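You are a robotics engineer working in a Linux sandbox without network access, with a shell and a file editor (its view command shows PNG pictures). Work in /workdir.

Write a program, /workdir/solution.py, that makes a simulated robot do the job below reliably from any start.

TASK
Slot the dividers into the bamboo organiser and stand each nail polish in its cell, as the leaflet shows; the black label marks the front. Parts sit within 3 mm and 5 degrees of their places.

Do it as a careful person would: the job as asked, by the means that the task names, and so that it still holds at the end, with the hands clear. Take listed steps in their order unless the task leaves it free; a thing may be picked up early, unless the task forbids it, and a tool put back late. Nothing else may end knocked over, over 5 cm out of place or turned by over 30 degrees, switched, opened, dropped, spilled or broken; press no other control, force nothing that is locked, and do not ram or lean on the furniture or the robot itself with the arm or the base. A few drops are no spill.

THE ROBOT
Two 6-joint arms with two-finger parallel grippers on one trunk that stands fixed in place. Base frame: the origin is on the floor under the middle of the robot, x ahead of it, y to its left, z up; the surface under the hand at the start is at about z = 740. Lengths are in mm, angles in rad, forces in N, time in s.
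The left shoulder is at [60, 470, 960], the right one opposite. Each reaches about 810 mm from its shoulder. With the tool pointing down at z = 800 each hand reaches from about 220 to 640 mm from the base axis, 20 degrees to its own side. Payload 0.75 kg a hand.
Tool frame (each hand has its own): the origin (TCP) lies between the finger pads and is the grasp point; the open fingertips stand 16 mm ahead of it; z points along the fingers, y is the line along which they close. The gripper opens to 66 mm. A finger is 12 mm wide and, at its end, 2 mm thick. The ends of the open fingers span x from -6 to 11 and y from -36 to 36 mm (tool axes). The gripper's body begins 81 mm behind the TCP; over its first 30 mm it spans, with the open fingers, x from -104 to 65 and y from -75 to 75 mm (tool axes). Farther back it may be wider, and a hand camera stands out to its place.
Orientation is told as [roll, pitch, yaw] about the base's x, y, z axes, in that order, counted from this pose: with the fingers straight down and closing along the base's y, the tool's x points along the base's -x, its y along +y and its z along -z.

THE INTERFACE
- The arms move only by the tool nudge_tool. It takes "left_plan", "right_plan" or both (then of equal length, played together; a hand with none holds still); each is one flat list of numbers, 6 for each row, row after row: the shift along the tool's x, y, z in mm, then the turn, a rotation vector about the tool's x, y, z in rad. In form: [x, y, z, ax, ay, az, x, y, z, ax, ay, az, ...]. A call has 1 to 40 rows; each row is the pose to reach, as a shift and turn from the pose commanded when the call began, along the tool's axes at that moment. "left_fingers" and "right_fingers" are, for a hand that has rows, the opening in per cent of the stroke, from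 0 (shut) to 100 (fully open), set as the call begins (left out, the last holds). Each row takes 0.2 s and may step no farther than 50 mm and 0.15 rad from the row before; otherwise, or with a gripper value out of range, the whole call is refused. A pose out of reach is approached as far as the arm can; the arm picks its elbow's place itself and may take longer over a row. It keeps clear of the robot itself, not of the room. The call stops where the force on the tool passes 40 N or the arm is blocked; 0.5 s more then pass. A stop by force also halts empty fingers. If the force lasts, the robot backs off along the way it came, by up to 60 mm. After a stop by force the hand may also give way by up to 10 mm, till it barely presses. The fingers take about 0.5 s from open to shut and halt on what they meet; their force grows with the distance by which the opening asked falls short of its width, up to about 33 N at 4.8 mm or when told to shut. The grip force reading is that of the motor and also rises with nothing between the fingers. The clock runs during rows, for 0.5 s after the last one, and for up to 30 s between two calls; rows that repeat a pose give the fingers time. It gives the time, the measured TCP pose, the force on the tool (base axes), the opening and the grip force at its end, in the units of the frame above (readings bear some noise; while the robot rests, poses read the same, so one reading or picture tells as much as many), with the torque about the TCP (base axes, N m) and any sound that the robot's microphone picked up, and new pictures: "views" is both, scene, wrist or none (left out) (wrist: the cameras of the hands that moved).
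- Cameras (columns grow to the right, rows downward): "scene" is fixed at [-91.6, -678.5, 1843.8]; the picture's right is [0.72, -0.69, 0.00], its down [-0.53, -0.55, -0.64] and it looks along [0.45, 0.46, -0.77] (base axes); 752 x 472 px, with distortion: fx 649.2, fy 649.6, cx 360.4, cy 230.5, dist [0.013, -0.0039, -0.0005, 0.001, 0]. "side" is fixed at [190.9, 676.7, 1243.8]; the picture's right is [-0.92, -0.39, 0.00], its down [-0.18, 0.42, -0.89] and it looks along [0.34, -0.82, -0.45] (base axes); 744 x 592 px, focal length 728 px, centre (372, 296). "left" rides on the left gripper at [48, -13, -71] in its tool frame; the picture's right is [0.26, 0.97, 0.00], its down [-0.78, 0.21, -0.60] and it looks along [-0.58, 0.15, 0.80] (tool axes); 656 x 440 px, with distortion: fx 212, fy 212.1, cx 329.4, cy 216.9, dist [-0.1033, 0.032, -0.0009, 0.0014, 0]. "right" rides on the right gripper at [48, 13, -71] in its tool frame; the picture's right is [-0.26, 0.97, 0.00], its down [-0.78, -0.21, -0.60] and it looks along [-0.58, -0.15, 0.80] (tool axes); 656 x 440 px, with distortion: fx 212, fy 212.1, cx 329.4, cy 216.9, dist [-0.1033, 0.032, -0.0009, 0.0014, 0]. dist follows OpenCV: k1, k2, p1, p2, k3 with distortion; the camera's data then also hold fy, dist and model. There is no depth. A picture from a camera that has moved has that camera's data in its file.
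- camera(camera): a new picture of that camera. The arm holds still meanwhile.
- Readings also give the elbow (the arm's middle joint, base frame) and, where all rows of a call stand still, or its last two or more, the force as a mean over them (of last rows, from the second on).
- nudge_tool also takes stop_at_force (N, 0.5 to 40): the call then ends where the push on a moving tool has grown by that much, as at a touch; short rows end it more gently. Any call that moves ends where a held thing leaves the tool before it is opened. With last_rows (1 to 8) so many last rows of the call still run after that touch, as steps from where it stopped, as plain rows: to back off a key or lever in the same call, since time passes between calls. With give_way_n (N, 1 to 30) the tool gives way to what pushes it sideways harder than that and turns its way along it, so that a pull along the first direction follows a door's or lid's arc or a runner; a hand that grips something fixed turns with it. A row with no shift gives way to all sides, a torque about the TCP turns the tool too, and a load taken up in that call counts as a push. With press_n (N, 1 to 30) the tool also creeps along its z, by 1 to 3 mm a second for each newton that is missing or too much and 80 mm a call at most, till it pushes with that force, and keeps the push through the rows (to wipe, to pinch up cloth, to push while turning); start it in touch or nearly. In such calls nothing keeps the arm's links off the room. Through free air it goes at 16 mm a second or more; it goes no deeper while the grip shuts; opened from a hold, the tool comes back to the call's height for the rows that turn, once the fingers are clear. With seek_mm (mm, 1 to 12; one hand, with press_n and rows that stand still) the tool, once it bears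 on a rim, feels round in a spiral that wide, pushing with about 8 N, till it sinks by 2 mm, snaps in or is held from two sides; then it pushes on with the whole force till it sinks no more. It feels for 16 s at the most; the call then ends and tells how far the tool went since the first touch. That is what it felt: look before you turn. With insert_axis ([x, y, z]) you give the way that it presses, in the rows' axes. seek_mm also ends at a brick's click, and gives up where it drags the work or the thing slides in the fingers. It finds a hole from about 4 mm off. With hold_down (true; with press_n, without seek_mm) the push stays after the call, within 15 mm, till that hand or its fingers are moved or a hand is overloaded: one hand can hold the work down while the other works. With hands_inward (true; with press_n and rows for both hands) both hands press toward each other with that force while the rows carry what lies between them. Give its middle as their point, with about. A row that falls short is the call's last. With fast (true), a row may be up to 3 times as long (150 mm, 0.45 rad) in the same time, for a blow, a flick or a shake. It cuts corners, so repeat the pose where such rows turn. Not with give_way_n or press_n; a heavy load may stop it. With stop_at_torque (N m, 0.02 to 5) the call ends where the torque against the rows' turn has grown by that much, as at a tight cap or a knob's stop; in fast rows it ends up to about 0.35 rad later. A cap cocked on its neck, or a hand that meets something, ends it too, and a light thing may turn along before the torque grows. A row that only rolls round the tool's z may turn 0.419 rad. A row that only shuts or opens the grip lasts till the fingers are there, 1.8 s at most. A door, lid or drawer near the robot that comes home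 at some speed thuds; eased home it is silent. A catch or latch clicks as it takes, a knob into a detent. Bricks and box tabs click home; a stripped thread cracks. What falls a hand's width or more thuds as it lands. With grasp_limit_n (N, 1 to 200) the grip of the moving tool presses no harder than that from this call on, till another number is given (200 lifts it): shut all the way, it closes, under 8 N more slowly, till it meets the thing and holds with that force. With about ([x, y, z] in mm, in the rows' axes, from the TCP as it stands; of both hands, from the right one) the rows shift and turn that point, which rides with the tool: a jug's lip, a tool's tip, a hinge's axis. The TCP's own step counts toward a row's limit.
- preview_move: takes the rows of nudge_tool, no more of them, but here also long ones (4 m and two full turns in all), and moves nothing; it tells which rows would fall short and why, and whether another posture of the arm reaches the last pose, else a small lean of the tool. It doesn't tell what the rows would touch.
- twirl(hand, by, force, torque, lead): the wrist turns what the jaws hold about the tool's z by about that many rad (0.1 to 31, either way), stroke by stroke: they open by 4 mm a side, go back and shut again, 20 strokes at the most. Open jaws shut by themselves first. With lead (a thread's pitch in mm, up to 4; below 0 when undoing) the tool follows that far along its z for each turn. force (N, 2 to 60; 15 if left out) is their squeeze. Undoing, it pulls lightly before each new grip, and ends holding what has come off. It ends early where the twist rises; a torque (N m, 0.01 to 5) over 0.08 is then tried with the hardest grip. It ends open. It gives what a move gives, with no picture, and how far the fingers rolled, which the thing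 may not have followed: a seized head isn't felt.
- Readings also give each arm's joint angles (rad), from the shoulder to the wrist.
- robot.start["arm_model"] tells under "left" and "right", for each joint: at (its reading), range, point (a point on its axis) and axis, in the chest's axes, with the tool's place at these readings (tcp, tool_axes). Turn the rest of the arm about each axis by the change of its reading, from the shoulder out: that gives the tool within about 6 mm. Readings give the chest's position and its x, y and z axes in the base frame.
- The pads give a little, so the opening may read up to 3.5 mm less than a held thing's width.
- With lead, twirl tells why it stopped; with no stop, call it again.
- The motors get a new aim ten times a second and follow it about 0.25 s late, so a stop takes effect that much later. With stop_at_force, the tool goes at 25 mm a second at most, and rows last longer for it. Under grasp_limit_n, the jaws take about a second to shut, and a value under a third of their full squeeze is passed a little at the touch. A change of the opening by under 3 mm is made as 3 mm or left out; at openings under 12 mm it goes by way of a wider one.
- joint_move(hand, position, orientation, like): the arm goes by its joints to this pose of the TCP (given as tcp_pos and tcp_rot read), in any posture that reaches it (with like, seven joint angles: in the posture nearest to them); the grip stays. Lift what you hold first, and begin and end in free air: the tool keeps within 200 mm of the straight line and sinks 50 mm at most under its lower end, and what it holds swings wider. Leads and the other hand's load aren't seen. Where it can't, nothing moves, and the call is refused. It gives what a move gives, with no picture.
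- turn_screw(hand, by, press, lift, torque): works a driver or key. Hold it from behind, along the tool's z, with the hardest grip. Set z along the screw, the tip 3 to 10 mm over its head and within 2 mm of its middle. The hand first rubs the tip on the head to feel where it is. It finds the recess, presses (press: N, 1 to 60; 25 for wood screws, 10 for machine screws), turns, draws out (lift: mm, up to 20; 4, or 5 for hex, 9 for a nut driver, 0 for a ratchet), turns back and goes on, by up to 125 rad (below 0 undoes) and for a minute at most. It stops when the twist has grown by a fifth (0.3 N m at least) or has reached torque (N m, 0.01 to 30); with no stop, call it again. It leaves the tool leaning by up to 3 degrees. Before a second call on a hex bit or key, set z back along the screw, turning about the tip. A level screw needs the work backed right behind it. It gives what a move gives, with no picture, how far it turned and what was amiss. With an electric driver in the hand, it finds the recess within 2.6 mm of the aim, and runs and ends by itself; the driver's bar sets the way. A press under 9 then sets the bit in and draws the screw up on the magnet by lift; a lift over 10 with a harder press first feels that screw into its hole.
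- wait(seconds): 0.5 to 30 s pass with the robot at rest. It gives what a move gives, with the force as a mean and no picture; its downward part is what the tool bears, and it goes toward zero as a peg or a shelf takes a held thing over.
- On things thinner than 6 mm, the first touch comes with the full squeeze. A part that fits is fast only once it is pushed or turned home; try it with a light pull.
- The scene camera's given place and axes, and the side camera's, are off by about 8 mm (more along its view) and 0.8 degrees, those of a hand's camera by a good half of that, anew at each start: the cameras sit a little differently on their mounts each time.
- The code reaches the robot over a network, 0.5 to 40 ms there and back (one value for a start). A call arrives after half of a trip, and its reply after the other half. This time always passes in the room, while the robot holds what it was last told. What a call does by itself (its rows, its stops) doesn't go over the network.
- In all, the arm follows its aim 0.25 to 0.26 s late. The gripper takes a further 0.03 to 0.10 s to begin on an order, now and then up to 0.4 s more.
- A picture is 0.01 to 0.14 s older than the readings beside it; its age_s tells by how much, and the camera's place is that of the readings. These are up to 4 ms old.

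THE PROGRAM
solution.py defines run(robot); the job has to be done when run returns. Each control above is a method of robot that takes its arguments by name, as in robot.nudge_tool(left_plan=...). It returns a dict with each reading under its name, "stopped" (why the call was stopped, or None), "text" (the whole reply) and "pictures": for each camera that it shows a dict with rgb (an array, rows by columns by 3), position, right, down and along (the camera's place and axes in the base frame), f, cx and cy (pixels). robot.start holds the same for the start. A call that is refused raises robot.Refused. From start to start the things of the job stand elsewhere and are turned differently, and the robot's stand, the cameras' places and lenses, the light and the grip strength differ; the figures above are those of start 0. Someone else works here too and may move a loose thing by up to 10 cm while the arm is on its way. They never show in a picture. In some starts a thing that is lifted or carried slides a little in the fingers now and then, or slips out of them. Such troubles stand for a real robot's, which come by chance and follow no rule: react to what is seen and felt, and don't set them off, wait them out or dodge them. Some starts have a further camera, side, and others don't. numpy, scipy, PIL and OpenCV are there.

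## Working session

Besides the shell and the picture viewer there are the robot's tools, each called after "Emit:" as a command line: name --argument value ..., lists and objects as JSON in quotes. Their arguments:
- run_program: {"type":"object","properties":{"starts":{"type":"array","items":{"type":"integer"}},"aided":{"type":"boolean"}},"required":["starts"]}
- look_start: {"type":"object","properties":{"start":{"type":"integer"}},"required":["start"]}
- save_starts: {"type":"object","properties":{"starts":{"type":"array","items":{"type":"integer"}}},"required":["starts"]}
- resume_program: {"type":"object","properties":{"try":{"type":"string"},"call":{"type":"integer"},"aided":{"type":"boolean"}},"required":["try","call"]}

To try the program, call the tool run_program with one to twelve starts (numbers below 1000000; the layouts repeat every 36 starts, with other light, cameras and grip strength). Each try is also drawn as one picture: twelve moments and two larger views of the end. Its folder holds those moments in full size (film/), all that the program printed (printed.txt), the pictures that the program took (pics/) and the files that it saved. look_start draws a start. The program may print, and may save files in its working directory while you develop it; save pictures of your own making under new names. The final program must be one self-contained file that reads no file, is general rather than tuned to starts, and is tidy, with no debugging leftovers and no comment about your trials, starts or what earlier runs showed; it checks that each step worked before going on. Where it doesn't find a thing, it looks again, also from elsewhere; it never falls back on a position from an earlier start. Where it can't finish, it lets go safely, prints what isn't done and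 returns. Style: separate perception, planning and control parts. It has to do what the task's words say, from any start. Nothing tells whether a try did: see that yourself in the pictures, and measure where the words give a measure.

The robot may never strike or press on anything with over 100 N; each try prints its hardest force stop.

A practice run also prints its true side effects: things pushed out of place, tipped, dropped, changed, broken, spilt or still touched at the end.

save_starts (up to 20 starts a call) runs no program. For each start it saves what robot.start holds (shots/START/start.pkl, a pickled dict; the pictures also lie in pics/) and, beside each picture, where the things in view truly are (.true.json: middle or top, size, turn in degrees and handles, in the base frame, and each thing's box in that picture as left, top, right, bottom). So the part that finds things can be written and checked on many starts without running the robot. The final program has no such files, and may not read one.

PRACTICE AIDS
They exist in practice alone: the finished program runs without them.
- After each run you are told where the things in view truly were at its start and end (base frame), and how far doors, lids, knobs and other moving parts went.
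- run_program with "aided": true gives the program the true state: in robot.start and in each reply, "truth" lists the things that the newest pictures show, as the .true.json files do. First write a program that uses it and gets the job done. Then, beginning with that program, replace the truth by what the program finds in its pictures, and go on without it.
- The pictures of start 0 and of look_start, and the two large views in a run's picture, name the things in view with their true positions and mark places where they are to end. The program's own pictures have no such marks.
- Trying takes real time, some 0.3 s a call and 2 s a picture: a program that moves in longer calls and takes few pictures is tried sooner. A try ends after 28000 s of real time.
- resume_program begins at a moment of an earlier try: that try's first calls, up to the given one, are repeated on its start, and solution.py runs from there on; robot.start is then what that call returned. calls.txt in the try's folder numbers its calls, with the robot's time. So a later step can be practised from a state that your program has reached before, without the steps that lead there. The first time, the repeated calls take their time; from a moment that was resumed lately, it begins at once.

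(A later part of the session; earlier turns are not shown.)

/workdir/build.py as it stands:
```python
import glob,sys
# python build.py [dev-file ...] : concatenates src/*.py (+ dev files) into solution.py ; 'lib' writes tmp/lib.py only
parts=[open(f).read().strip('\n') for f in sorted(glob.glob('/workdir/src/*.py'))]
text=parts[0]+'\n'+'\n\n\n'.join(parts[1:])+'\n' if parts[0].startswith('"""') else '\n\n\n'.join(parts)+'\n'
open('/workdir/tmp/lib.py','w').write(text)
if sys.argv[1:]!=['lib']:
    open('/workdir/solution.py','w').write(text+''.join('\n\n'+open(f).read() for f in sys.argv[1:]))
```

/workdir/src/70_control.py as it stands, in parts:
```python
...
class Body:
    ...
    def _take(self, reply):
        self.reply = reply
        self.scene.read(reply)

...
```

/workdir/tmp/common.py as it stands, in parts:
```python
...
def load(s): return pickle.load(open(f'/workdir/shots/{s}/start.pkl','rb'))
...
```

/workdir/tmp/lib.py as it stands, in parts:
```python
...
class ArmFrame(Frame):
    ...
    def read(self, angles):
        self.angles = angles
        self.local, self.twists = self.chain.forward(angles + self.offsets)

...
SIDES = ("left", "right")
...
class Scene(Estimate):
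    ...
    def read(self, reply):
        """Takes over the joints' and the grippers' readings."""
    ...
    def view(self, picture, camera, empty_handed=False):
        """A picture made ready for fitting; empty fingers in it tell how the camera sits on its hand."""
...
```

```bash
cd /workdir && cat src/30_vision.py src/40_estimate.py
```

```text
# --------------------------------------------------------------------------------------------------
# Perception, part 1: finding shapes in one picture and fitting them to its edges.
# --------------------------------------------------------------------------------------------------

class View:
    """A picture with its lens, and the part of it that the fingers leave free."""

    def __init__(self, picture, camera):
        self.camera = camera
        self.rgb = picture["rgb"].astype(np.float32)
        self.focal = np.array([picture["f"], picture.get("fy", picture["f"])])
        self.centre = np.array([picture["cx"], picture["cy"]])
        self.distortion = np.array(picture.get("dist", np.zeros(5)), float)
        self.free = np.zeros(self.rgb.shape[:2], np.uint8)
        self.free[3:-3, 3:-3] = 1

    def project(self, points):
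        depth = np.maximum(points[..., 2], 1e-3)
        x, y = np.clip(points[..., 0] / depth, -20, 20), np.clip(points[..., 1] / depth, -20, 20)
        k1, k2, p1, p2, k3 = self.distortion
        r2 = x * x + y * y
        near = np.minimum(r2, 6.0)
        gain = 1 + near * (k1 + near * (k2 + near * k3))
        return np.stack([x * gain + 2 * p1 * x * y + p2 * (r2 + 2 * x * x),
                         y * gain + p1 * (r2 + 2 * y * y) + 2 * p2 * x * y], -1) * self.focal + self.centre

    def sample(self, pixels, image=None):
        pixels = pixels.astype(np.float32)
        return cv2.remap(self.rgb if image is None else image, pixels[..., 0], pixels[..., 1], cv2.INTER_LINEAR,
                         borderMode=cv2.BORDER_REPLICATE)

    def is_free(self, pixels):
        height, width = self.free.shape
        return self.free[np.clip(np.round(pixels[..., 1]), 0, height - 1).astype(int),
                         np.clip(np.round(pixels[..., 0]), 0, width - 1).astype(int)] > 0

    def mask_fingers(self, tool, opening, margin=6):
        mask = np.zeros_like(self.free)
        mix = np.linspace(0, 1, 7)[:, None, None, None]
        for side, hull in itertools.product((-1, 1), FINGER_HULLS):
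            corners = apply(tool, (hull + Y * opening / 2) * (1, side, 1))
            points = (corners[:, None] * mix + corners[None] * (1 - mix)).reshape(-1, 3)
            pixels = np.clip(self.project(points[points[:, 2] > 3]), -3000, 3000)
            cv2.fillConvexPoly(mask, cv2.convexHull(pixels.astype(np.int32)), 1)
        self.free[cv2.dilate(mask, np.ones((2 * margin + 1,) * 2, np.uint8)) > 0] = 0


def likeness(rgb, tint):
    """How well the colours of an image match a named tint, from 0 to 1."""
    hue, tolerance, least = TINTS[tint]
    hsv = cv2.cvtColor(rgb.astype(np.float32) / 255, cv2.COLOR_RGB2HSV)
    off = np.degrees(wrap(np.radians(hsv[..., 0] - hue))) / tolerance
    return (np.exp(-off ** 4) * np.clip((hsv[..., 1] - least) / 0.12 + 0.8, 0, 1)
            * np.clip(hsv[..., 2] / 0.06 - 1.5, 0, 1)).astype(np.float32)


class EdgeScan:
    """The visible edge points of a shape at a pose, and what the picture shows across each of them."""

    STEP = 0.5

    def __init__(self, view, shape, place, others, reach, spacing=3.0):
        eye = inverse(place)[:3, 3]
        rows, tangent = self._visible(view, shape, place, others, spacing)
        self.count = len(rows)
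        if not self.count:
            return
        points = apply(place, rows[:, :3])
        self.pixels = view.project(points)
        normal = tangent[:, ::-1] * (1, -1)
        inward = view.project(apply(place, rows[:, :3] - 0.2 * rows[:, 9:12])) - self.pixels
        normal *= np.where((normal * inward).sum(1) < 0, -1, 1)[:, None]
        slope = np.stack([((view.project(points + 0.01 * a) - self.pixels) * normal).sum(1) * 100 for a in (X, Y, Z)], 1)
        self.jacobian = np.hstack([slope, np.cross(points, slope)])
        steps = int(reach / self.STEP) + 1
        self.offsets = np.arange(-steps, steps + 1) * self.STEP
        line = self.pixels[:, None] + normal[:, None] * (np.arange(-steps - 2, steps + 3) * self.STEP)[None, :, None]
        colour = sum(view.sample(line + tangent[:, None] * along) for along in (-1.2, 0, 1.2)) / 3
        if isinstance(shape, BottleShape):
            contrast = self._paint_contrast(colour, shape.colour)
        else:
            contrast = self._wood_contrast(colour, rows[:, 12:], (unit(eye - rows[:, :3]) * rows[:, 9:12]).sum(1) > 0.05)
        usable = view.is_free(line[:, 2:-2])
        self.response = np.where(usable, contrast ** 2 / (contrast ** 2 + 0.15 ** 2), 0.3)
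        change = colour[:, 3:-1] - colour[:, 1:-3] + 0.5 * (colour[:, 4:] - colour[:, :-4])
        self.sharpness = np.linalg.norm(change, axis=2) * (contrast > 0.05) * usable

    @staticmethod
    def _visible(view, shape, place, others, spacing):
        eye = inverse(place)[:3, 3]
        rows = shape.edges(eye)
        points = apply(place, rows[:, :3])
        pixels = view.project(points)
        keep = (points[:, 2] > 8) & view.is_free(pixels)
        rows, pixels = rows[keep], pixels[keep]
        tangent = view.project(apply(place, rows[:, :3] + 0.2 * rows[:, 3:6])) - pixels
        keep = np.diff(np.cumsum(np.linalg.norm(tangent, axis=1) * 5 / spacing).astype(int), prepend=-1) > 0
        rows, tangent = rows[keep], unit(tangent[keep])
        lifted = rows[:, :3] + 0.3 * rows[:, 6:9] + 0.3 * rows[:, 9:12] * (rows[:, 12:] != BORDER)
        keep = ~shape.covers(eye, lifted)
        for other, other_place in others:
            relative = inverse(other_place) @ place
            keep[keep] = ~other.hides(apply(relative, eye), apply(relative, lifted[keep]))
        return rows[keep], tangent[keep]

    @staticmethod
    def _wood_contrast(colour, kind, wood_beyond):
        """Top faces are lighter than what adjoins them, wood is warmer than all else, fingers are darker."""
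        light = np.log(colour[..., :2].mean(2) + 20)
        warmth = np.log((colour[..., 0] + 20) / (colour[..., 2] + 20))
        lighter, warmer = light[:, 4:] - light[:, :-4], warmth[:, 4:] - warmth[:, :-4]
        lighter = np.maximum(lighter * ((kind == TOP) * 1.0 - (kind == DARK)), 0)
        warmer = np.maximum(warmer, 0) * np.where((kind == TOP) & wood_beyond[:, None] | (kind == DARK), 0, 1.3)
        return np.hypot(lighter, warmer)

    @staticmethod
    def _paint_contrast(colour, tint):
        """Any change of colour counts, the more so where it leads inward to the bottle's own hue."""
        logs = np.log(colour + 20)
        step = logs[:, 4:] - logs[:, :-4]
        hue = np.cos(np.radians(TINTS[tint][0] - np.array([0, 120, 240]))) * np.sqrt(2 / 3)
        return 0.7 * np.linalg.norm(step - 0.5 * step.mean(2, keepdims=True), axis=2) + 1.6 * np.maximum(step @ hue, 0)

    def peaks(self):
        """The offset of the best edge on each line, and its strength."""
        s = self.sharpness
        is_peak = (s[:, 1:-1] >= s[:, :-2]) & (s[:, 1:-1] > s[:, 2:]) & (s[:, :-2] > 0) & (s[:, 2:] > 0)
        nearness = np.exp(-0.5 * (self.offsets[1:-1] / self.offsets[-1] * 1.5) ** 2)
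        merit = is_peak * self.response[:, 1:-1] * s[:, 1:-1] ** 0.5 * nearness
        row, best = np.arange(self.count), merit.argmax(1) + 1
        before, at, after = s[row, best - 1], s[row, best], s[row, best + 1]
        found = merit[row, best - 1] > 0
        fine = np.where(found, 0.5 * (before - after) / np.minimum(before - 2 * at + after, -1e-6), 0)
        return self.offsets[best] + fine * self.STEP, self.response[row, best] * found


class Fit:
    """A shape's pose in a picture. Its edges ask for a twist from there with matrix @ twist = target."""

    def __init__(self, view, shape, guess, covariance, others):
        self.view, self.shape, self.others = view, shape, others
        self.pose, self.share, self.count, self.in_view = guess, 0.0, 0, 0
        scale = np.r_[1, 1, 1, 150, 150, 150]
        values, vectors = np.linalg.eigh(covariance * np.outer(scale, scale))
        basis = vectors * np.sqrt(np.maximum(values, 1e-6)) / scale[:, None]
        random = np.random.default_rng(0)
        for part in (1.0, 0.4, 0.15):
            if not self._search(basis * part, random):
                break
        self._refine(basis, np.linalg.solve(basis, pose_twist(self.pose @ inverse(guess))))

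    def _search(self, basis, random):
        """Moves to the pose within the prior whose edges respond best; tells whether the prior was wide."""
        probe = EdgeScan(self.view, self.shape, self.pose, self.others, 1, 6.0)
        if probe.count < 4:
            return False
        reach = float(np.clip(2.5 * np.percentile(np.linalg.norm(probe.jacobian @ basis, axis=1), 80), 3, 70))
        scan = EdgeScan(self.view, self.shape, self.pose, self.others, reach, 5.0 if probe.count > 40 else 2.5)
        if scan.count < 4:
            return False
        effect = scan.jacobian @ basis
        middle, rows = len(scan.offsets) // 2, np.arange(scan.count)
        curvature, axes = np.linalg.eigh(effect.T @ effect / scan.count)
        cloud, blur = random.standard_normal((1500, 6)), reach / 7
        while True:
            smooth = cv2.dilate(scan.response.astype(np.float32), np.ones((1, 2 * int(blur) + 1), np.uint8))
            smooth = cv2.GaussianBlur(smooth, (0, 1), max(blur / scan.STEP * 0.7, 0.5))
            smooth[:, [0, -1]] = 0.1
            for _ in range(2):
                columns = np.clip(np.rint(cloud @ effect.T / scan.STEP).astype(int) + middle, 0, 2 * middle)
                best = cloud[np.argsort(0.003 * (cloud ** 2).sum(1) - smooth[rows, columns].mean(1))[:60]]
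                scatter = axes / np.sqrt(np.maximum(curvature, 0) / (0.5 * blur) ** 2 + 6)
                cloud = np.vstack([best, np.repeat(best, 9, 0) + random.standard_normal((540, 6)) @ scatter.T])
            if blur < 1:
                self.pose = twist_pose(basis @ best[0]) @ self.pose
                return reach > 8
            blur *= 0.65

    def _refine(self, basis, moved):
        for reach, tolerance in ((4, 2.0), (3, 1.2), (2, 0.8), (2, 0.6)):
            scan = EdgeScan(self.view, self.shape, self.pose, self.others, reach)
            if scan.count < 8:
                return
            offset, strength = scan.peaks()
            effect, step = scan.jacobian @ basis, np.zeros(6)
            for _ in range(4):
                weight = strength / (1 + ((offset - effect @ step) / tolerance) ** 2) ** 2
                step = np.linalg.solve(effect.T @ (effect * weight[:, None]) + np.eye(6), effect.T @ (weight * offset) - moved)
            moved = moved + step
            self.pose = twist_pose(basis @ step) @ self.pose
        residual = offset - effect @ step
        self.pixels, self.good = scan.pixels, (strength > 0.3) & (np.abs(residual) < 1.0)
        self.in_view, self.count, self.share = scan.count, int(self.good.sum()), float(self.good.mean())
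        self.surprise = float(np.linalg.norm(moved))
        if isinstance(self.shape, BottleShape):
            self.share *= min(1.0, self._fill() / 0.3)
        orthogonal, self.matrix = np.linalg.qr(scan.jacobian * np.sqrt(weight)[:, None])
        self.target = orthogonal.T @ (residual * np.sqrt(weight))

    def _fill(self):
        """How much of what lies just inside a bottle's outline has its colour."""
        axis = self.view.project(apply(self.pose, np.outer([20, 30, 50, 60, 70], Z)))
        nearest = axis[np.linalg.norm(self.pixels[:, None] - axis, axis=2).argmin(1)]
        inside = np.stack([self.pixels + (nearest - self.pixels) * part for part in (0.25, 0.5)])
        return likeness(self.view.sample(inside), self.shape.colour).mean()


def table_grid(height, cell):
    x, y = np.meshgrid(np.arange(150, 860, cell), np.arange(-720, 720, cell), indexing="ij")
    return np.stack([x, y, np.full(x.shape, height)], -1).astype(float)


def propose_wood(view, camera, shape, height, count=6, cell=5.0):
    """Level poses at this height where the picture's bamboo-coloured patches resemble the shape, best first."""
    grid = table_grid(height + shape.boxes[..., 2].mean() + 8, cell)
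    pixels = view.project(apply(inverse(camera), grid))
    wood = np.where(view.is_free(pixels), view.sample(pixels, likeness(view.rgb, "bamboo")), 0.35).astype(np.float32)
    offsets = np.stack(np.meshgrid(*[np.arange(-44, 45) * cell] * 2, indexing="ij"), -1)
    yaws, scores = np.radians(np.arange(-90, 90, 7.5)), []
    for yaw in yaws:
        local = (offsets @ turn(Z, yaw)[:2, :2])[:, :, None]
        outside = np.maximum(np.maximum(shape.boxes[:, 0, :2] - local, local - shape.boxes[:, 1, :2]), 0)
        distance = np.linalg.norm(outside, axis=-1).min(-1)
        on, off = distance < 7, (distance > 28) & (distance < 60)
        scores.append(cv2.filter2D(wood, -1, (on / on.sum() - off / off.sum()).astype(np.float32)))
    scores, found = np.array(scores), []
    for _ in range(count):
        k, i, j = np.unravel_index(scores.argmax(), scores.shape)
        if scores[k, i, j] < 0.15:
            break
        found.append(flat_pose(*grid[i, j, :2], height, yaws[k]))
        scores[np.arange(k - 2, k + 3) % len(yaws), max(i - 4, 0):i + 5, max(j - 4, 0):j + 5] = -1
    return found


def propose_bottles(view, camera, colours, count=3, cell=4.0):
    """For each colour, poses of a standing bottle whose outline that colour fills, best first."""
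    feet = table_grid(TABLE + TRAY_FLOOR, cell)
    toward = unit(camera[:3, 3] - feet)
    across = unit(np.cross(Z, toward))
    upward = np.cross(toward, across)
    top, foot = Z * BOTTLE_HEIGHT + upward * CAP_RADIUS * toward[..., 2:], -upward * BODY_RADIUS * toward[..., 2:]
    inside = [Z * z + across * s for z, s in ((32, -12), (32, 12), (24, 0), (42, 0), (56, 0), (68, 0))]
    inside += [top - upward * 3, top - upward * 7]
    outside = [Z * z + across * s for z, s in ((20, -25), (20, 25), (50, -22), (50, 22), (72, -17), (72, 17))]
    outside += [top + upward * 10, foot - upward * 4, foot - upward * 10]
    pixels = [view.project(apply(inverse(camera), feet + offset)) for offset in inside + outside]
    weights = [1 / len(inside)] * len(inside) + [-1 / len(outside)] * len(outside)
    found = {}
    for colour in colours:
        image = likeness(view.rgb, colour) * view.free
        scores = sum(weight * view.sample(p, image) for weight, p in zip(weights, pixels))
        scores, found[colour] = cv2.GaussianBlur(scores, (0, 0), 0.8), []
        for _ in range(count):
            i, j = np.unravel_index(scores.argmax(), scores.shape)
            if scores[i, j] < 0.35:
                break
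            found[colour].append(pose(feet[i, j]))
            scores[max(i - 5, 0):i + 6, max(j - 5, 0):j + 6] = -1
    return found
# --------------------------------------------------------------------------------------------------
# Perception, part 2: one Kalman filter over the arms' errors, the cameras' mounts and the parts' poses.
# --------------------------------------------------------------------------------------------------

class Frame:
    """A pose within a parent frame, with six error terms: a twist along its own axes."""

    def __init__(self, parent, local, terms):
        self.parent, self.local, self.terms = parent, local, terms

    def effect(self, place):
        return adjoint(place)

    def correct(self, error):
        self.local = self.local @ twist_pose(error)


class ArmFrame(Frame):
    """The end of an arm, whose six error terms are offsets of the joints' readings."""

    def __init__(self, chain, terms):
        super().__init__(None, np.eye(4), terms)
        self.chain, self.offsets = chain, np.zeros(6)

    def read(self, angles):
        self.angles = angles
        self.local, self.twists = self.chain.forward(angles + self.offsets)

    def effect(self, place):
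        return self.twists

    def correct(self, error):
        self.offsets = self.offsets + error
        self.read(self.angles)


class Estimate:
    """A tree of named frames with the joint covariance of their errors."""

    def __init__(self):
        self.frames, self.covariance = {}, np.zeros((0, 0))

    def _terms(self, name, covariance):
        if name in self.frames:
            terms = self.frames[name].terms
        else:
            terms = slice(len(self.covariance), len(self.covariance) + 6)
            self.covariance = np.pad(self.covariance, (0, 6))
        self.covariance[terms], self.covariance[:, terms] = 0, 0
        self.covariance[terms, terms] = covariance
        return terms

    def put(self, name, parent, local, covariance):
        self.frames[name] = Frame(parent, local, self._terms(name, covariance))

    def put_arm(self, name, chain, covariance):
        self.frames[name] = ArmFrame(chain, self._terms(name, covariance))

    def loosen(self, name, covariance):
        terms = self.frames[name].terms
        self.covariance[terms, terms] += covariance

    def fade(self, name, keep, covariance):
        """Lets a frame's error relax toward zero with this covariance, keeping a part of it."""
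        frame = self.frames[name]
        frame.local = twist_pose(pose_twist(frame.local) * keep)
        self.covariance[frame.terms] *= keep
        self.covariance[:, frame.terms] *= keep
        self.loosen(name, covariance * (1 - keep ** 2))

    def _locate(self, name):
        if name is None:
            return np.eye(4), np.zeros((6, len(self.covariance)))
        frame = self.frames[name]
        place, jacobian = self._locate(frame.parent)
        place = place @ frame.local
        jacobian[:, frame.terms] += frame.effect(place)
        return place, jacobian

    def relation(self, name, within):
        """A frame's pose within another, and how the error terms move it there."""
        (place, jacobian), (base, base_jacobian) = self._locate(name), self._locate(within)
        return inverse(base) @ place, adjoint(inverse(base)) @ (jacobian - base_jacobian)

    def pose(self, name, within=None):
        return self.relation(name, within)[0]

    def predict(self, name, within):
        place, jacobian = self.relation(name, within)
        return place, jacobian @ self.covariance @ jacobian.T

    def learn(self, name, within, fit):
        total = np.zeros(len(self.covariance))
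        for _ in range(3):
            place, jacobian = self.relation(name, within)
            effect = fit.matrix @ jacobian
            gain = np.linalg.solve(effect @ self.covariance @ effect.T + np.eye(6), effect @ self.covariance).T
            error = gain @ (fit.target - fit.matrix @ pose_twist(place @ inverse(fit.pose)) + effect @ total)
            for frame in self.frames.values():
                frame.correct((error - total)[frame.terms])
            total = error
        self.covariance -= gain @ effect @ self.covariance
        self.covariance = (self.covariance + self.covariance.T) / 2
```

```bash
cd /workdir && cat src/50_scene.py src/60_planning.py
```

```text
# --------------------------------------------------------------------------------------------------
# Perception, part 3: what stands where. Things are frames in the estimate that have a shape.
# --------------------------------------------------------------------------------------------------

SIDES = ("left", "right")
JOINT_OFFSETS = np.diag(np.array([0.025, 0.015, 0.015, 0.045, 0.025, 0.05]) ** 2)
WOBBLE = spread(0.7, 0.15)
DIVIDER_KINDS = {f"divider {i + 1}": kind for i, kind in enumerate(RACK_KINDS)}
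RACK_PLACES = {name: pose((0, (i - 3) * RACK_PITCH, TRAY_FLOOR + DIVIDER_HEIGHT)) for i, name in enumerate(DIVIDER_KINDS)}


def level_spread(shift, degrees):
    return spread((shift, shift, 0.2), (0.05, 0.05, degrees))


def told_tool(reply, side):
    rotation = Rotation.from_euler("xyz", reply[f"{side}_tcp_rot"]).as_matrix()
    return pose(reply[f"{side}_tcp_pos"], rotation @ DOWNWARD)


def told_camera(picture):
    axes = np.array([picture["right"], picture["down"], picture["along"]]).T
    return pose(picture["position"], Rotation.from_matrix(axes).as_matrix())


class Scene(Estimate):
    def __init__(self, start):
        super().__init__()
        self.chains, self.angles, self.opening, self.shapes = {}, {}, {}, {}
        self.put("table", None, pose((0, 0, TABLE)), spread((0, 0, 2), 0.05))
        chest = pose(start["chest position"], np.array(start["chest axes"]).T)
        for side in SIDES:
            self.chains[side] = Chain(start["arm_model"][side], chest)
            self.put_arm(f"{side} arm", self.chains[side], JOINT_OFFSETS)
            self.put(f"{side} tool", f"{side} arm", np.eye(4), WOBBLE)
            self.put(f"{side} fingers", f"{side} tool", np.eye(4), spread(0.2, 0.15))
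            mount = inverse(told_tool(start, side)) @ told_camera(start["pictures"][side])
            self.put(f"{side} camera", f"{side} tool", mount, spread((4, 4, 7), 0.6))
        self.fixed_cameras = [name for name in start["pictures"] if name not in SIDES]
        for name in self.fixed_cameras:
            self.put(f"{name} camera", None, told_camera(start["pictures"][name]), spread((8, 8, 14), 0.8))
        self.read(start)

    def read(self, reply):
        """Takes over the joints' and the grippers' readings."""
        for side in SIDES:
            angles = np.array(reply[f"{side}_joint angles"])[Chain.JOINTS]
            travel = np.abs(angles - self.angles.get(side, angles)).max()
            if travel > 0.0005:
                self.fade(f"{side} tool", 0.85 * np.exp(-travel / 0.3), WOBBLE)
            self.angles[side], self.opening[side] = angles, reply[f"{side}_gripper_width"]
            self.frames[f"{side} arm"].read(angles)

    def view(self, picture, camera, empty_handed=False):
        """A picture made ready for fitting; empty fingers in it tell how the camera sits on its hand."""
        view = View(picture, f"{camera} camera")
        if camera in SIDES:
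            if empty_handed and self.opening[camera] > 15:
                fit = Fit(view, finger_shape(self.opening[camera]), *self.predict(f"{camera} fingers", view.camera), [])
                if fit.share > 0.6:
                    self.learn(f"{camera} fingers", view.camera, fit)
            view.mask_fingers(self.pose(f"{camera} tool", view.camera), self.opening[camera])
        return view

    def parent(self, name):
        return self.frames[name].parent

    def place(self, name, parent, where, covariance):
        """Puts a thing at a pose in the base frame, to move with the parent from now on."""
        self.put(name, parent, inverse(self.pose(parent)) @ where, covariance)

    def members(self, name):
        """The things whose edges are fitted together under this name."""
        carried = [other for other in DIVIDER_KINDS if other in self.shapes and self.parent(other) == name]
        return carried + [name] * (name in self.shapes)

    def shape(self, name):
        members = self.members(name)
        if members == [name]:
            return self.shapes[name]
        return joined([(self.shapes[member], self.pose(member, name)) for member in members])

    def fit(self, view, name):
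        members = self.members(name)
        others = [(shape, self.pose(other, view.camera)) for other, shape in self.shapes.items() if other not in members]
        others += [(hand_shape(self.opening[side]), self.pose(f"{side} tool", view.camera))
                   for side in SIDES if view.camera != f"{side} camera"]
        guess, covariance = self.predict(name, view.camera)
        return Fit(view, self.shape(name), guess, 1.5 * covariance, others)

    def track(self, view, name):
        """Refines a thing's pose: True if it is seen there, False if it is not, None if it is out of view."""
        fit = self.fit(view, name)
        if fit.in_view < 15:
            return None
        if fit.share < 0.55:
            return False
        self.learn(name, view.camera, fit)
        return True

    def _try_poses(self, view, name, poses, covariance, least):
        """Puts a thing at the best of some proposed poses, if that fits well; else leaves all as it was."""
        before = dict(self.frames), self.covariance.copy()
        best = None
        for where in poses:
            self.place(name, "table", where, covariance)
            fit = self.fit(view, name)
            if fit.share > 0.6 and fit.count >= least and (best is None or fit.count * fit.share > best[0]):
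                best = fit.count * fit.share, where, fit
        if best is None:
            self.frames, self.covariance = before
            return False
        self.place(name, "table", best[1], covariance + spread((60, 60, 0), (0, 0, 0 if name in CELLS else 20)))
        self.learn(name, view.camera, best[2])
        return True

    def find(self, view, name):
        """Searches the whole picture for a thing that stands on the table or on a tray."""
        camera = self.pose(view.camera)
        new = not self.knows(name)
        if new:
            self._introduce(name)
        if name in CELLS:
            found = self._try_poses(view, name, propose_bottles(view, camera, [name])[name],
                                    spread((10, 10, 2), (0.3, 0.3, 0)), 15)
        else:
            height = TABLE + (DIVIDER_HEIGHT + TRAY_FLOOR / 2) * (name in DIVIDER_KINDS)
            poses = propose_wood(view, camera, self.shape(name), height)
            if not new:
                poses = [nearest_half_turn(where, self.pose(name)) for where in poses]
            covariance = spread((14, 14, 2.5), (0.3, 0.3, 5)) if name in DIVIDER_KINDS else level_spread(14, 5)
            found = self._try_poses(view, name, poses, covariance, 30 if name in DIVIDER_KINDS else 80)
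        if new and not found:
            for member in self.members(name):
                del self.shapes[member]
        return found

    def _introduce(self, name):
        self.put(name, "table", np.eye(4), np.zeros((6, 6)))
        if name == "rack":
            for divider, kind in DIVIDER_KINDS.items():
                self.put(divider, "rack", RACK_PLACES[divider], spread((0.7, 0.4, 0.2), (0.5, 0.1, 0.2)))
                self.shapes[divider] = DIVIDERS[kind]
        else:
            self.shapes[name] = BottleShape(name) if name in CELLS else ORGANISER

    def knows(self, name):
        return name in self.frames and bool(self.members(name))

    def label_side(self, view):
        """1 if the label is seen on the organiser's front wall, -1 if on its back wall, else 0."""
        place, darkness = self.pose("organiser", view.camera), {}
        for side in (1, -1):
            x = -side * (ORGANISER_HALF[0] - WALL / 2)
            pixels = view.project(apply(place, [[(x, y, RIM) for y in (-19, -16, 16, 19)],
                                                [(x, y, RIM) for y in (-55, -45, 45, 55)]]))
            if view.is_free(pixels).all():
                middle, beside = np.median(view.sample(pixels)[..., 0], axis=1)
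                darkness[side] = 1 - middle / beside
        side = max(darkness, key=darkness.get, default=0)
        return side if side and darkness[side] > 0.25 else 0


def nearest_half_turn(where, reference):
    """The pose, or the same turned by half a turn about its z, whichever is nearer to the reference."""
    return where if where[:3, 0] @ reference[:3, 0] >= 0 else where @ flat_pose(0, 0, 0, np.pi)
# --------------------------------------------------------------------------------------------------
# Planning: grips, and where the organiser has to stand for the left hand to reach all its slots and
# the right hand all its cells.
# --------------------------------------------------------------------------------------------------

HALF_TURN = flat_pose(0, 0, 0, np.pi)
TILTS = np.radians([10, 15, 20, 25, 30, 34, 38, 42])
EASY_STRETCH, FULL_STRETCH = 578.0, 599.0
DIVIDER_LIFT, BOTTLE_CARRY = 62.0, TABLE + FLOOR + BOTTLE_HEIGHT + 20
STAND_FRONT, STAND_TOP = 188.0, 845.0
HAND_CORNERS = np.array([(x, side * y, z) for x, y, z in ((67, 28, -71), (40, 75, -81), (-40, 75, -81), (-115, 25, -95))
                         for side in (-1, 1)], float)
MOST_EFFORT = 48.0


def edge_grip(along, tilt):
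    """The tool's pose for holding a top edge that runs along x, the fingers centred on a point of it."""
    return tool_pose((along + 8 * np.sin(tilt), 0, -4), 0, tilt)


def divider_grip(kind, tilt):
    """Dividers are held midway between two notches, so that the fingers end up inside cells."""
    return edge_grip(0 if kind == "long" else -PITCH / 2, tilt)


def bottle_grip(yaw, tilt):
    """The tool's pose, in the bottle's frame, with the pads on the middle of its cap."""
    return tool_pose((0, 0, 60), yaw, tilt) @ pose((-3.5, 0, -8))


def wall_grips(side):
    """The tool's poses, in the organiser's frame, for holding either side wall; the least tilted first."""
    return [facing @ pose((0, (1 if side == "left" else -1) * (ORGANISER_HALF[1] - 6), RIM)) @ edge_grip(x, tilt)
            for tilt in TILTS for x in (-0.5 * PITCH, 0.5 * PITCH, -1.5 * PITCH) for facing in (np.eye(4), HALF_TURN)]


def stretches(chain, tools):
    return np.linalg.norm(tools[..., :3, :3] @ chain.wrist + tools[..., :3, 3] - chain.shoulder, axis=-1)


def strain(chain, tools, lift):
    """How far the arm stretches with the tool at these poses or lifted from them; infinite on the robot's stand."""
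    lifted = tools + pose(Z * lift) - np.eye(4)
    corners = (tools[..., None, :3, :3] @ HAND_CORNERS[:, :, None])[..., 0] + tools[..., None, :3, 3]
    on_stand = ((corners[..., 0] < STAND_FRONT) & (corners[..., 2] < STAND_TOP)).any(-1)
    return np.where(on_stand, np.inf, np.maximum(stretches(chain, tools), stretches(chain, lifted)))


def effort(stretch, tilt):
    """A cost that prefers an upright tool and a bent arm."""
    return np.where(stretch > FULL_STRETCH, np.inf, np.degrees(tilt) + 1.2 * np.maximum(stretch - EASY_STRETCH, 0))


def divider_strain(chain, places, kind, tilt):
    """The strain of holding a divider at these poses by the nearer of its two possible grips."""
    return np.min([strain(chain, places @ half @ divider_grip(kind, tilt), DIVIDER_LIFT)
                   for half in (np.eye(4), HALF_TURN)], axis=0)


def bottle_strain(chain, feet, tilt):
    distance = np.linalg.norm(feet[..., :2] - chain.shoulder[:2], axis=-1) - np.linalg.norm(chain.wrist) * np.sin(tilt)
    return np.hypot(distance, BOTTLE_CARRY + 66 + np.linalg.norm(chain.wrist) * np.cos(tilt) - chain.shoulder[2])


def best_tilt(strain_at):
    costs = [effort(strain_at(tilt), tilt) for tilt in TILTS]
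    return TILTS[int(np.argmin(costs))] if np.isfinite(min(costs)) else None


def plan_divider(chain, kind, source, slot):
    """The tilt, and the divider's and the slot's poses turned so that one grip serves at both."""
    tilt = best_tilt(lambda t: max(divider_strain(chain, place, kind, t) for place in (source, slot)))
    if tilt is None:
        return None
    grip = divider_grip(kind, tilt)
    halves = [min((np.eye(4), HALF_TURN), key=lambda half: strain(chain, place @ half @ grip, DIVIDER_LIFT))
              for place in (source, slot)]
    return (grip, *halves)


def heading(chain, point):
    return np.arctan2(*(point[:2] - chain.shoulder[:2])[::-1])


def rectangle(place, half):
    return apply(place, [(x * half[0], y * half[1], 0) for x, y in ((1, 1), (-1, 1), (-1, -1), (1, -1))])[:, :2]


def clearance(places, obstacles):
    """The gap between the organiser at each of these poses and the nearest of some convex outlines or the stand."""
    local = np.c_[rectangle(np.eye(4), ORGANISER_HALF), np.zeros(4), np.ones(4)]
    corners = (places[..., None, :2, :] @ local[:, :, None])[..., 0]
    gaps = [corners[..., 0].min(-1) - STAND_FRONT + 22]
    for outline in obstacles:
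        normals = np.broadcast_to(unit((np.roll(outline, 1, 0) - outline)[:, ::-1] * (1, -1)), places.shape[:-2] + outline.shape)
        axes = np.concatenate([places[..., :2, :2], np.swapaxes(normals, -1, -2)], -1)
        own, other = corners @ axes, outline @ axes
        gaps.append(np.maximum(own.min(-2) - other.max(-2), other.min(-2) - own.max(-2)).max(-1))
    return np.min(gaps, axis=0)


def wall_costs(chain, side, places):
    """The effort of each wall grip (first axis) with the organiser at each pose."""
    costs = []
    for grip in wall_grips(side):
        tools = places @ grip
        outward = np.where(tools[..., 0, 0] < 0, 0, np.inf)
        costs.append(effort(strain(chain, tools, 30), np.arccos(-grip[2, 2])) + outward)
    return np.array(costs)


def plan_slide(start, goal, obstacles):
    """Poses from start to goal for sliding the organiser past the obstacles, or None."""
    margin = min(12.0, clearance(start, obstacles) - 2, clearance(goal, obstacles) - 2)
    best = None
    for end, pull in itertools.product((start, goal), np.arange(-30, 320, 15.0)):
        via = shifted(end, -X * pull)
        path = [start]
        for first, last in ((start, via), (via, goal)):
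            count = int(np.linalg.norm(gap(first, last) * Chain.LEVER) / 15)
            path += [blend(first, last, (i + 1) / count) for i in range(count)]
        path = np.array(path + [goal])
        if clearance(path, obstacles).min() >= margin and (best is None or len(path) < len(best)):
            best = path
    return best


def plan_wall_grips(chains, path):
    """A grip for each hand that serves for as much of the path as can be, and how many poses that is."""
    costs = {side: np.maximum.accumulate(wall_costs(chains[side], side, path), axis=1) for side in SIDES}
    count = min(np.isfinite(costs[side]).sum(1).max() for side in SIDES)
    return {side: wall_grips(side)[costs[side][:, count - 1].argmin()] for side in SIDES}, count


def stage_efforts(chains, places, stage):
    """The least effort of putting in each part of a stage (first axis) with the organiser at each pose."""
    if stage == "bottles":
        strains = [[bottle_strain(chains["right"], (places @ cell)[..., :3, 3], tilt) for tilt in TILTS] for cell in CELLS.values()]
    else:
        strains = [[divider_strain(chains["left"], places @ slot, kind, tilt) for tilt in TILTS] for kind, slot in SLOTS if kind == stage]
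    return np.array([np.min([effort(s, tilt) for s, tilt in zip(by_tilt, TILTS)], axis=0) for by_tilt in strains])


def plan_workplace(chains, start, obstacles, stages):
    """The path to a pose of the organiser that suits the first stage and as many after it as can be, or None."""
    places = np.array([nearest_half_turn(flat_pose(x, y, start[2, 3], yaw), start) for x in np.arange(304, 500, 8.0)
                       for y in np.arange(-200, 121, 8.0) for yaw in np.radians(np.arange(-70, 31, 5))])
    places = places[clearance(places, obstacles) > 15]
    travel = np.linalg.norm(places[:, :2, 3] - start[:2, 3], axis=1) / 50 + 10 * np.arccos(np.minimum(places[:, :3, 0] @ start[:3, 0], 1))
    by_stage = [stage_efforts(chains, places, stage) for stage in stages]
    for count in range(len(stages), 0, -1):
        efforts = np.concatenate(by_stage[:count])
        costs = np.where(efforts.max(0) < MOST_EFFORT - 6, (efforts.max(0) + efforts.mean(0)) / 2 + travel, np.inf)
        best = np.inf, None
        for index in np.argsort(costs)[:150]:
            if costs[index] >= best[0]:
                break
            path = plan_slide(start, places[index], obstacles)
            if path is not None and all(np.isfinite(wall_costs(chains[side], side, path).min(0)).all() for side in SIDES):
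                cost = costs[index] + 6 * (plan_wall_grips(chains, path)[1] < len(path))
                best = min(best, (cost, path), key=lambda option: option[0])
        if best[1] is not None:
            return best[1]
    return None


def watching_pose(side, point, distance=300.0):
    """The tool's pose for the free hand's camera to look across at a point from its own side of the table."""
    yaw = np.radians(110) * (1 if side == "right" else -1)
    return tool_pose(point + turn(Z, yaw) @ (85 - distance, 0, 0.57 * distance), yaw, np.radians(55))
```

```bash
cd /workdir && ls runs runs/006* && cat runs/006*/printed.txt | head -40; python -c "
import pickle
d=pickle.load(open([__import__('glob').glob('runs/006*/log.pkl')][0][0],'rb'))
for k,kw,o in d['log'][-2:]:
    print(k,list(o.keys()));print(o['text'][:1500])
"
```

```text
runs:
003_start3
004_start0
004_start11
004_start30
004_start4
005_start4
006_start4

runs/006_start4:
calls.txt
film
film.png
log.pkl
pics
printed.txt
solution.py
[0] t=0 survey
Traceback (most recent call last):
  File "solution.py", line 1551, in run
    try: _run(_Robot(robot))
         ~~~~^^^^^^^^^^^^^^^
  File "solution.py", line 1488, in run
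    job.do()
    ~~~~~~^^
  File "solution.py", line 1471, in do
    self.survey()
    ~~~~~~~~~~~^^
  File "solution.py", line 1543, in g
    try: return f(self,*a,**k)
                ~^^^^^^^^^^^^^
  File "solution.py", line 1286, in survey
    self.observe(["left"], wanted[:2])
    ~~~~~~~~~~~~^^^^^^^^^^^^^^^^^^^^^^
  File "solution.py", line 1275, in observe
    view = self.body.look(camera)
  File "solution.py", line 1525, in _look2
    _flush(); v=_look(self,camera); v.n=_S['n']
                ~~~~~^^^^^^^^^^^^^
  File "solution.py", line 1233, in look
    self._take(self.robot.camera(camera=camera))
    ~~~~~~~~~~^^^^^^^^^^^^^^^^^^^^^^^^^^^^^^^^^^
  File "solution.py", line 1161, in _take
    self.scene.read(reply)
    ~~~~~~~~~~~~~~~^^^^^^^
  File "solution.py", line 767, in read
    angles = np.array(reply[f"{side}_joint angles"])[Chain.JOINTS]
                      ~~~~~^^^^^^^^^^^^^^^^^^^^^^^^
KeyError: 'left_joint angles'

calls 4 looks 0 real 3 cpu 0 sees workdir True
nudge_tool ['stopped', 'text', 'time', 'left_tcp_pos', 'left_tcp_rot', 'left_ft_force', 'left_wrist_torque', 'left_gripper_width', 'left_grasp_force', 'left_joint angles', 'left_elbow', 'right_tcp_pos', 'right_tcp_rot', 'right_ft_force', 'right_wrist_torque', 'right_gripper_width', 'right_grasp_force', 'right_joint angles', 'right_elbow', "left joints allow a turn about the tool's z of", "right joints allow a turn about the tool's z of", 'chest position', 'chest axes', 'truth']
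time: 3.7
left_tcp_pos: [399.7, 189.3, 1032.0]
left_tcp_rot: [0.017, -0.507, -0.007]
left_ft_force: [7.0, -7.8, 0.2]
left_wrist_torque: [0.06, 0.15, 0.04]
left_gripper_width: 66.0
left_grasp_force: 0.0
left_joint angles: [0.864, 0.059, 0.0, 1.679, -0.436, 1.108, 0.998]
left_elbow: [110.1, 410.9, 1256.0]
right_tcp_pos: [399.7, -190.0, 1035.1]
right_tcp_rot: [-0.01, -0.517, 0.0]
right_ft_force: [9.5, 10.4, 3.5]
right_wrist_torque: [-0.15, 0.23, -0.12]
right_gripper_width: 66.0
right_grasp_force: 0.1
right_joint angles: [0.864, 0.052, 0.0, 1.679, -0.44, 1.108, 1.004]
right_elbow: [109.0, -413.0, 1256.9]
left joints allow a turn about the tool's z of: [4.014, -1.92]
right joints allow a turn about the tool's z of: [1.92, -4.014]
chest position: [-0.1, 0.0, 960.1]
chest axes: [[1.0, 0.0, 0.0], [0.0, 1.0, 0.0], [0.0, 0.0, 1.0]]
camera ['stopped', 'text', 'taken', 'truth']
taken
```

```bash
cd /workdir && python - <<'E'
import re
p='src/70_control.py'; s=open(p).read()
s=s.replace('''        self._take(self.robot.camera(camera=camera))
        return self.scene.view(self.reply["pictures"][camera], camera, camera in SIDES and not self.holding[camera])''','''        picture = self.robot.camera(camera=camera)["pictures"][camera]
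        return self.scene.view(picture, camera, camera in SIDES and not self.holding[camera])''')
open(p,'w').write(s)
E
python build.py dev/hooks.py
```

```text
(no output)
```

Emit:
run_program --starts '[4]' --aided true

```text
start 4: the program ran to its end; ended at 723 s after 312 calls; force stops 2, the hardest at 45 N; side effects: none; picture: runs/007_start4/film.png
truly, at the start (base frame, mm): long divider middle [568.0, 340.0, 765.0], turned -5.0 degrees; long divider middle [562.0, 274.0, 765.0], turned -5.0 degrees; long divider middle [557.0, 209.0, 765.0], turned -5.0 degrees; short divider middle [571.0, 373.0, 765.0], turned -5.0 degrees; short divider middle [565.0, 307.0, 765.0], turned -5.0 degrees; short divider middle [560.0, 242.0, 765.0], turned -5.0 degrees; short divider middle [554.0, 176.0, 765.0], turned -5.0 degrees; nail polish bottle middle [592.0, -337.0, 784.0], turned -90.0 degrees; nail polish bottle middle [528.0, -263.0, 784.0], turned -90.0 degrees; nail polish bottle middle [464.0, -337.0, 784.0], turned -90.0 degrees; nail polish bottle middle [656.0, -263.0, 784.0], turned -90.0 degrees; nail polish bottle middle [464.0, -263.0, 784.0], turned -90.0 degrees; nail polish bottle middle [528.0, -337.0, 784.0], turned -90.0 degrees; nail polish bottle middle [592.0, -263.0, 784.0], turned -90.0 degrees; bamboo organiser middle [540.0, -40.0, 763.0], turned -90.0 degrees; white tray middle [560.0, -300.0, 745.0], turned -90.0 degrees
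truly, at the end (base frame, mm): long divider middle [240.0, -42.0, 778.0], turned -71.0 degrees; long divider middle [266.0, -53.0, 766.0], turned -71.0 degrees; long divider middle [315.0, -53.0, 748.0], turned -63.0 degrees; short divider middle [340.0, -56.0, 775.0], turned -60.0 degrees; short divider middle [304.0, -121.0, 787.0], turned 11.0 degrees; short divider middle [309.0, -63.0, 779.0], turned 43.0 degrees; short divider middle [274.0, 22.0, 780.0], turned 6.0 degrees; nail polish bottle middle [460.0, 140.0, 759.0], turned 9.0 degrees; nail polish bottle middle [401.0, 31.0, 785.0], turned -63.0 degrees; nail polish bottle middle [401.0, -10.0, 790.0], turned -60.0 degrees; nail polish bottle middle [392.0, -49.0, 783.0], turned -29.0 degrees; nail polish bottle middle [464.0, -259.0, 784.0], turned -95.0 degrees; nail polish bottle middle [528.0, -337.0, 784.0], turned -90.0 degrees; nail polish bottle middle [592.0, -263.0, 784.0], turned -90.0 degrees; white tray middle [560.0, -300.0, 745.0], turned -90.0 degrees; bamboo organiser middle [315.0, -47.0, 763.0], turned -94.0 degrees
3/792 s1.9 orgr 0.43/775 s2.2 orgr 0.42/791 s2.5 orgr 0.42/775 s3.0 orgr 0.40/766 s2.2 orgr 0.42/764 s4.4 orae 0.83/23 s0.7
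  stands {'orange'} [-0.19 -0.13  0.12]
   [258] right: orgr 0.24/906 s3.6 orgr 0.15/41 s2.1 orgr 0.13/38 s1.9 orgr 0.14/42 s2.4 orgr 0.52/661 s2.6 orgr 0.53/741 s2.8 orgr 0.43/75 s3.7 orae 0.81/64 s1.3
[258] t=610 take_bottle yellow
   [260] right: yelw 0.83/83 s1.6
[266] t=627 put_bottle yellow
   [268] left : orgr 0.21/812 s3.0 orgr 0.38/818 s1.8 orgr 0.38/807 s2.4 orgr 0.37/837 s2.1 orgr 0.38/807 s2.9 orgr 0.18/800 s1.9 orgr 0.36/827 s2.3 yelw 0.96/28 s1.1
   [269] right: orgr 0.23/1286 s5.3 orgr 0.20/1477 s1.6 orgr 0.38/1075 s1.3 orgr 0.39/1001 s1.3 orgr 0.08/1222 s2.2 orgr 0.08/1280 s1.6 orgr 0.31/1336 s0.9 yelw 0.95/77 s0.9
  low [ 2.36  1.97 10.52]
  down [4.7  6.7  9.14]
   [281] left : orgr 0.21/874 s2.9 orgr 0.39/846 s2.7 orgr 0.38/872 s2.8 orgr 0.21/692 s1.9 orgr 0.34/855 s2.9 orgr 0.28/883 s3.6 orgr 0.17/840 s2.0 yelw 0.70/20 s0.7
  stands {'yellow'} [1.62 1.8  0.04]
   [282] right: orgr 0.22/1356 s5.8 orgr 0.37/1109 s2.6 orgr 0.40/967 s3.2 orgr 0.24/1335 s1.6 orgr 0.38/944 s3.6 orgr 0.41/950 s3.8 orgr 0.29/1508 s2.5 yelw 0.55/69 s1.1
[282] t=657 take_bottle green
   [284] right: gren 0.65/86 s1.2
[289] t=675 put_bottle green
   [291] left : orgr 0.22/712 s1.6 orgr 0.26/740 s3.2 orgr 0.26/731 s1.8 orgr 0.26/760 s1.8 orgr 0.22/831 s3.2 orgr 0.23/698 s2.0 orgr 0.11/745 s2.2 gren 0.86/29 s1.0
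   [292] right: orgr 0.14/1406 s1.4 orgr 0.31/1350 s3.9 orgr 0.14/1183 s1.4 orgr 0.32/1276 s3.7 orgr 0.24/1225 s1.6 orgr 0.31/1233 s4.3 orgr 0.31/1373 s4.3 gren 0.78/74 s0.5
  low [ 3.33  3.16 11.31]
  down [4.46 6.3  9.62]
   [303] left : orgr 0.18/742 s1.6 orgr 0.27/783 s1.6 orgr 0.24/874 s1.4 orgr 0.20/1002 s3.3 orgr 0.28/828 s1.0 orgr 0.23/844 s2.4 orgr 0.22/810 s1.8 gren 0.02/22 s0.5
  stands set() [-0.  0.  0.]
   [304] right: orgr 0.12/1561 s1.5 orgr 0.30/1464 s3.3 orgr 0.19/1239 s1.9 orgr 0.32/1462 s3.6 orgr 0.21/1742 s1.8 orgr 0.10/1638 s0.6 orgr 0.30/1440 s4.0 gren 0.33/45 s3.3
[304] t=703 take_bottle blue
   [306] right: blue 0.71/83 s1.6
[311] t=720 put_bottle blue
[312] !! nudge_tool stopped in row 5 (right hand): the held thing left the tool; the commanded pose is now the measured one ['stops so far: 2, the hardest at 45 N', 'stopped in row 5 (right hand): the held thing left the tool; the commanded pose is now the measured one']
Not done: a hand was stopped on its way
calls 312 looks 69 real 987 cpu 125 sees workdir True
```

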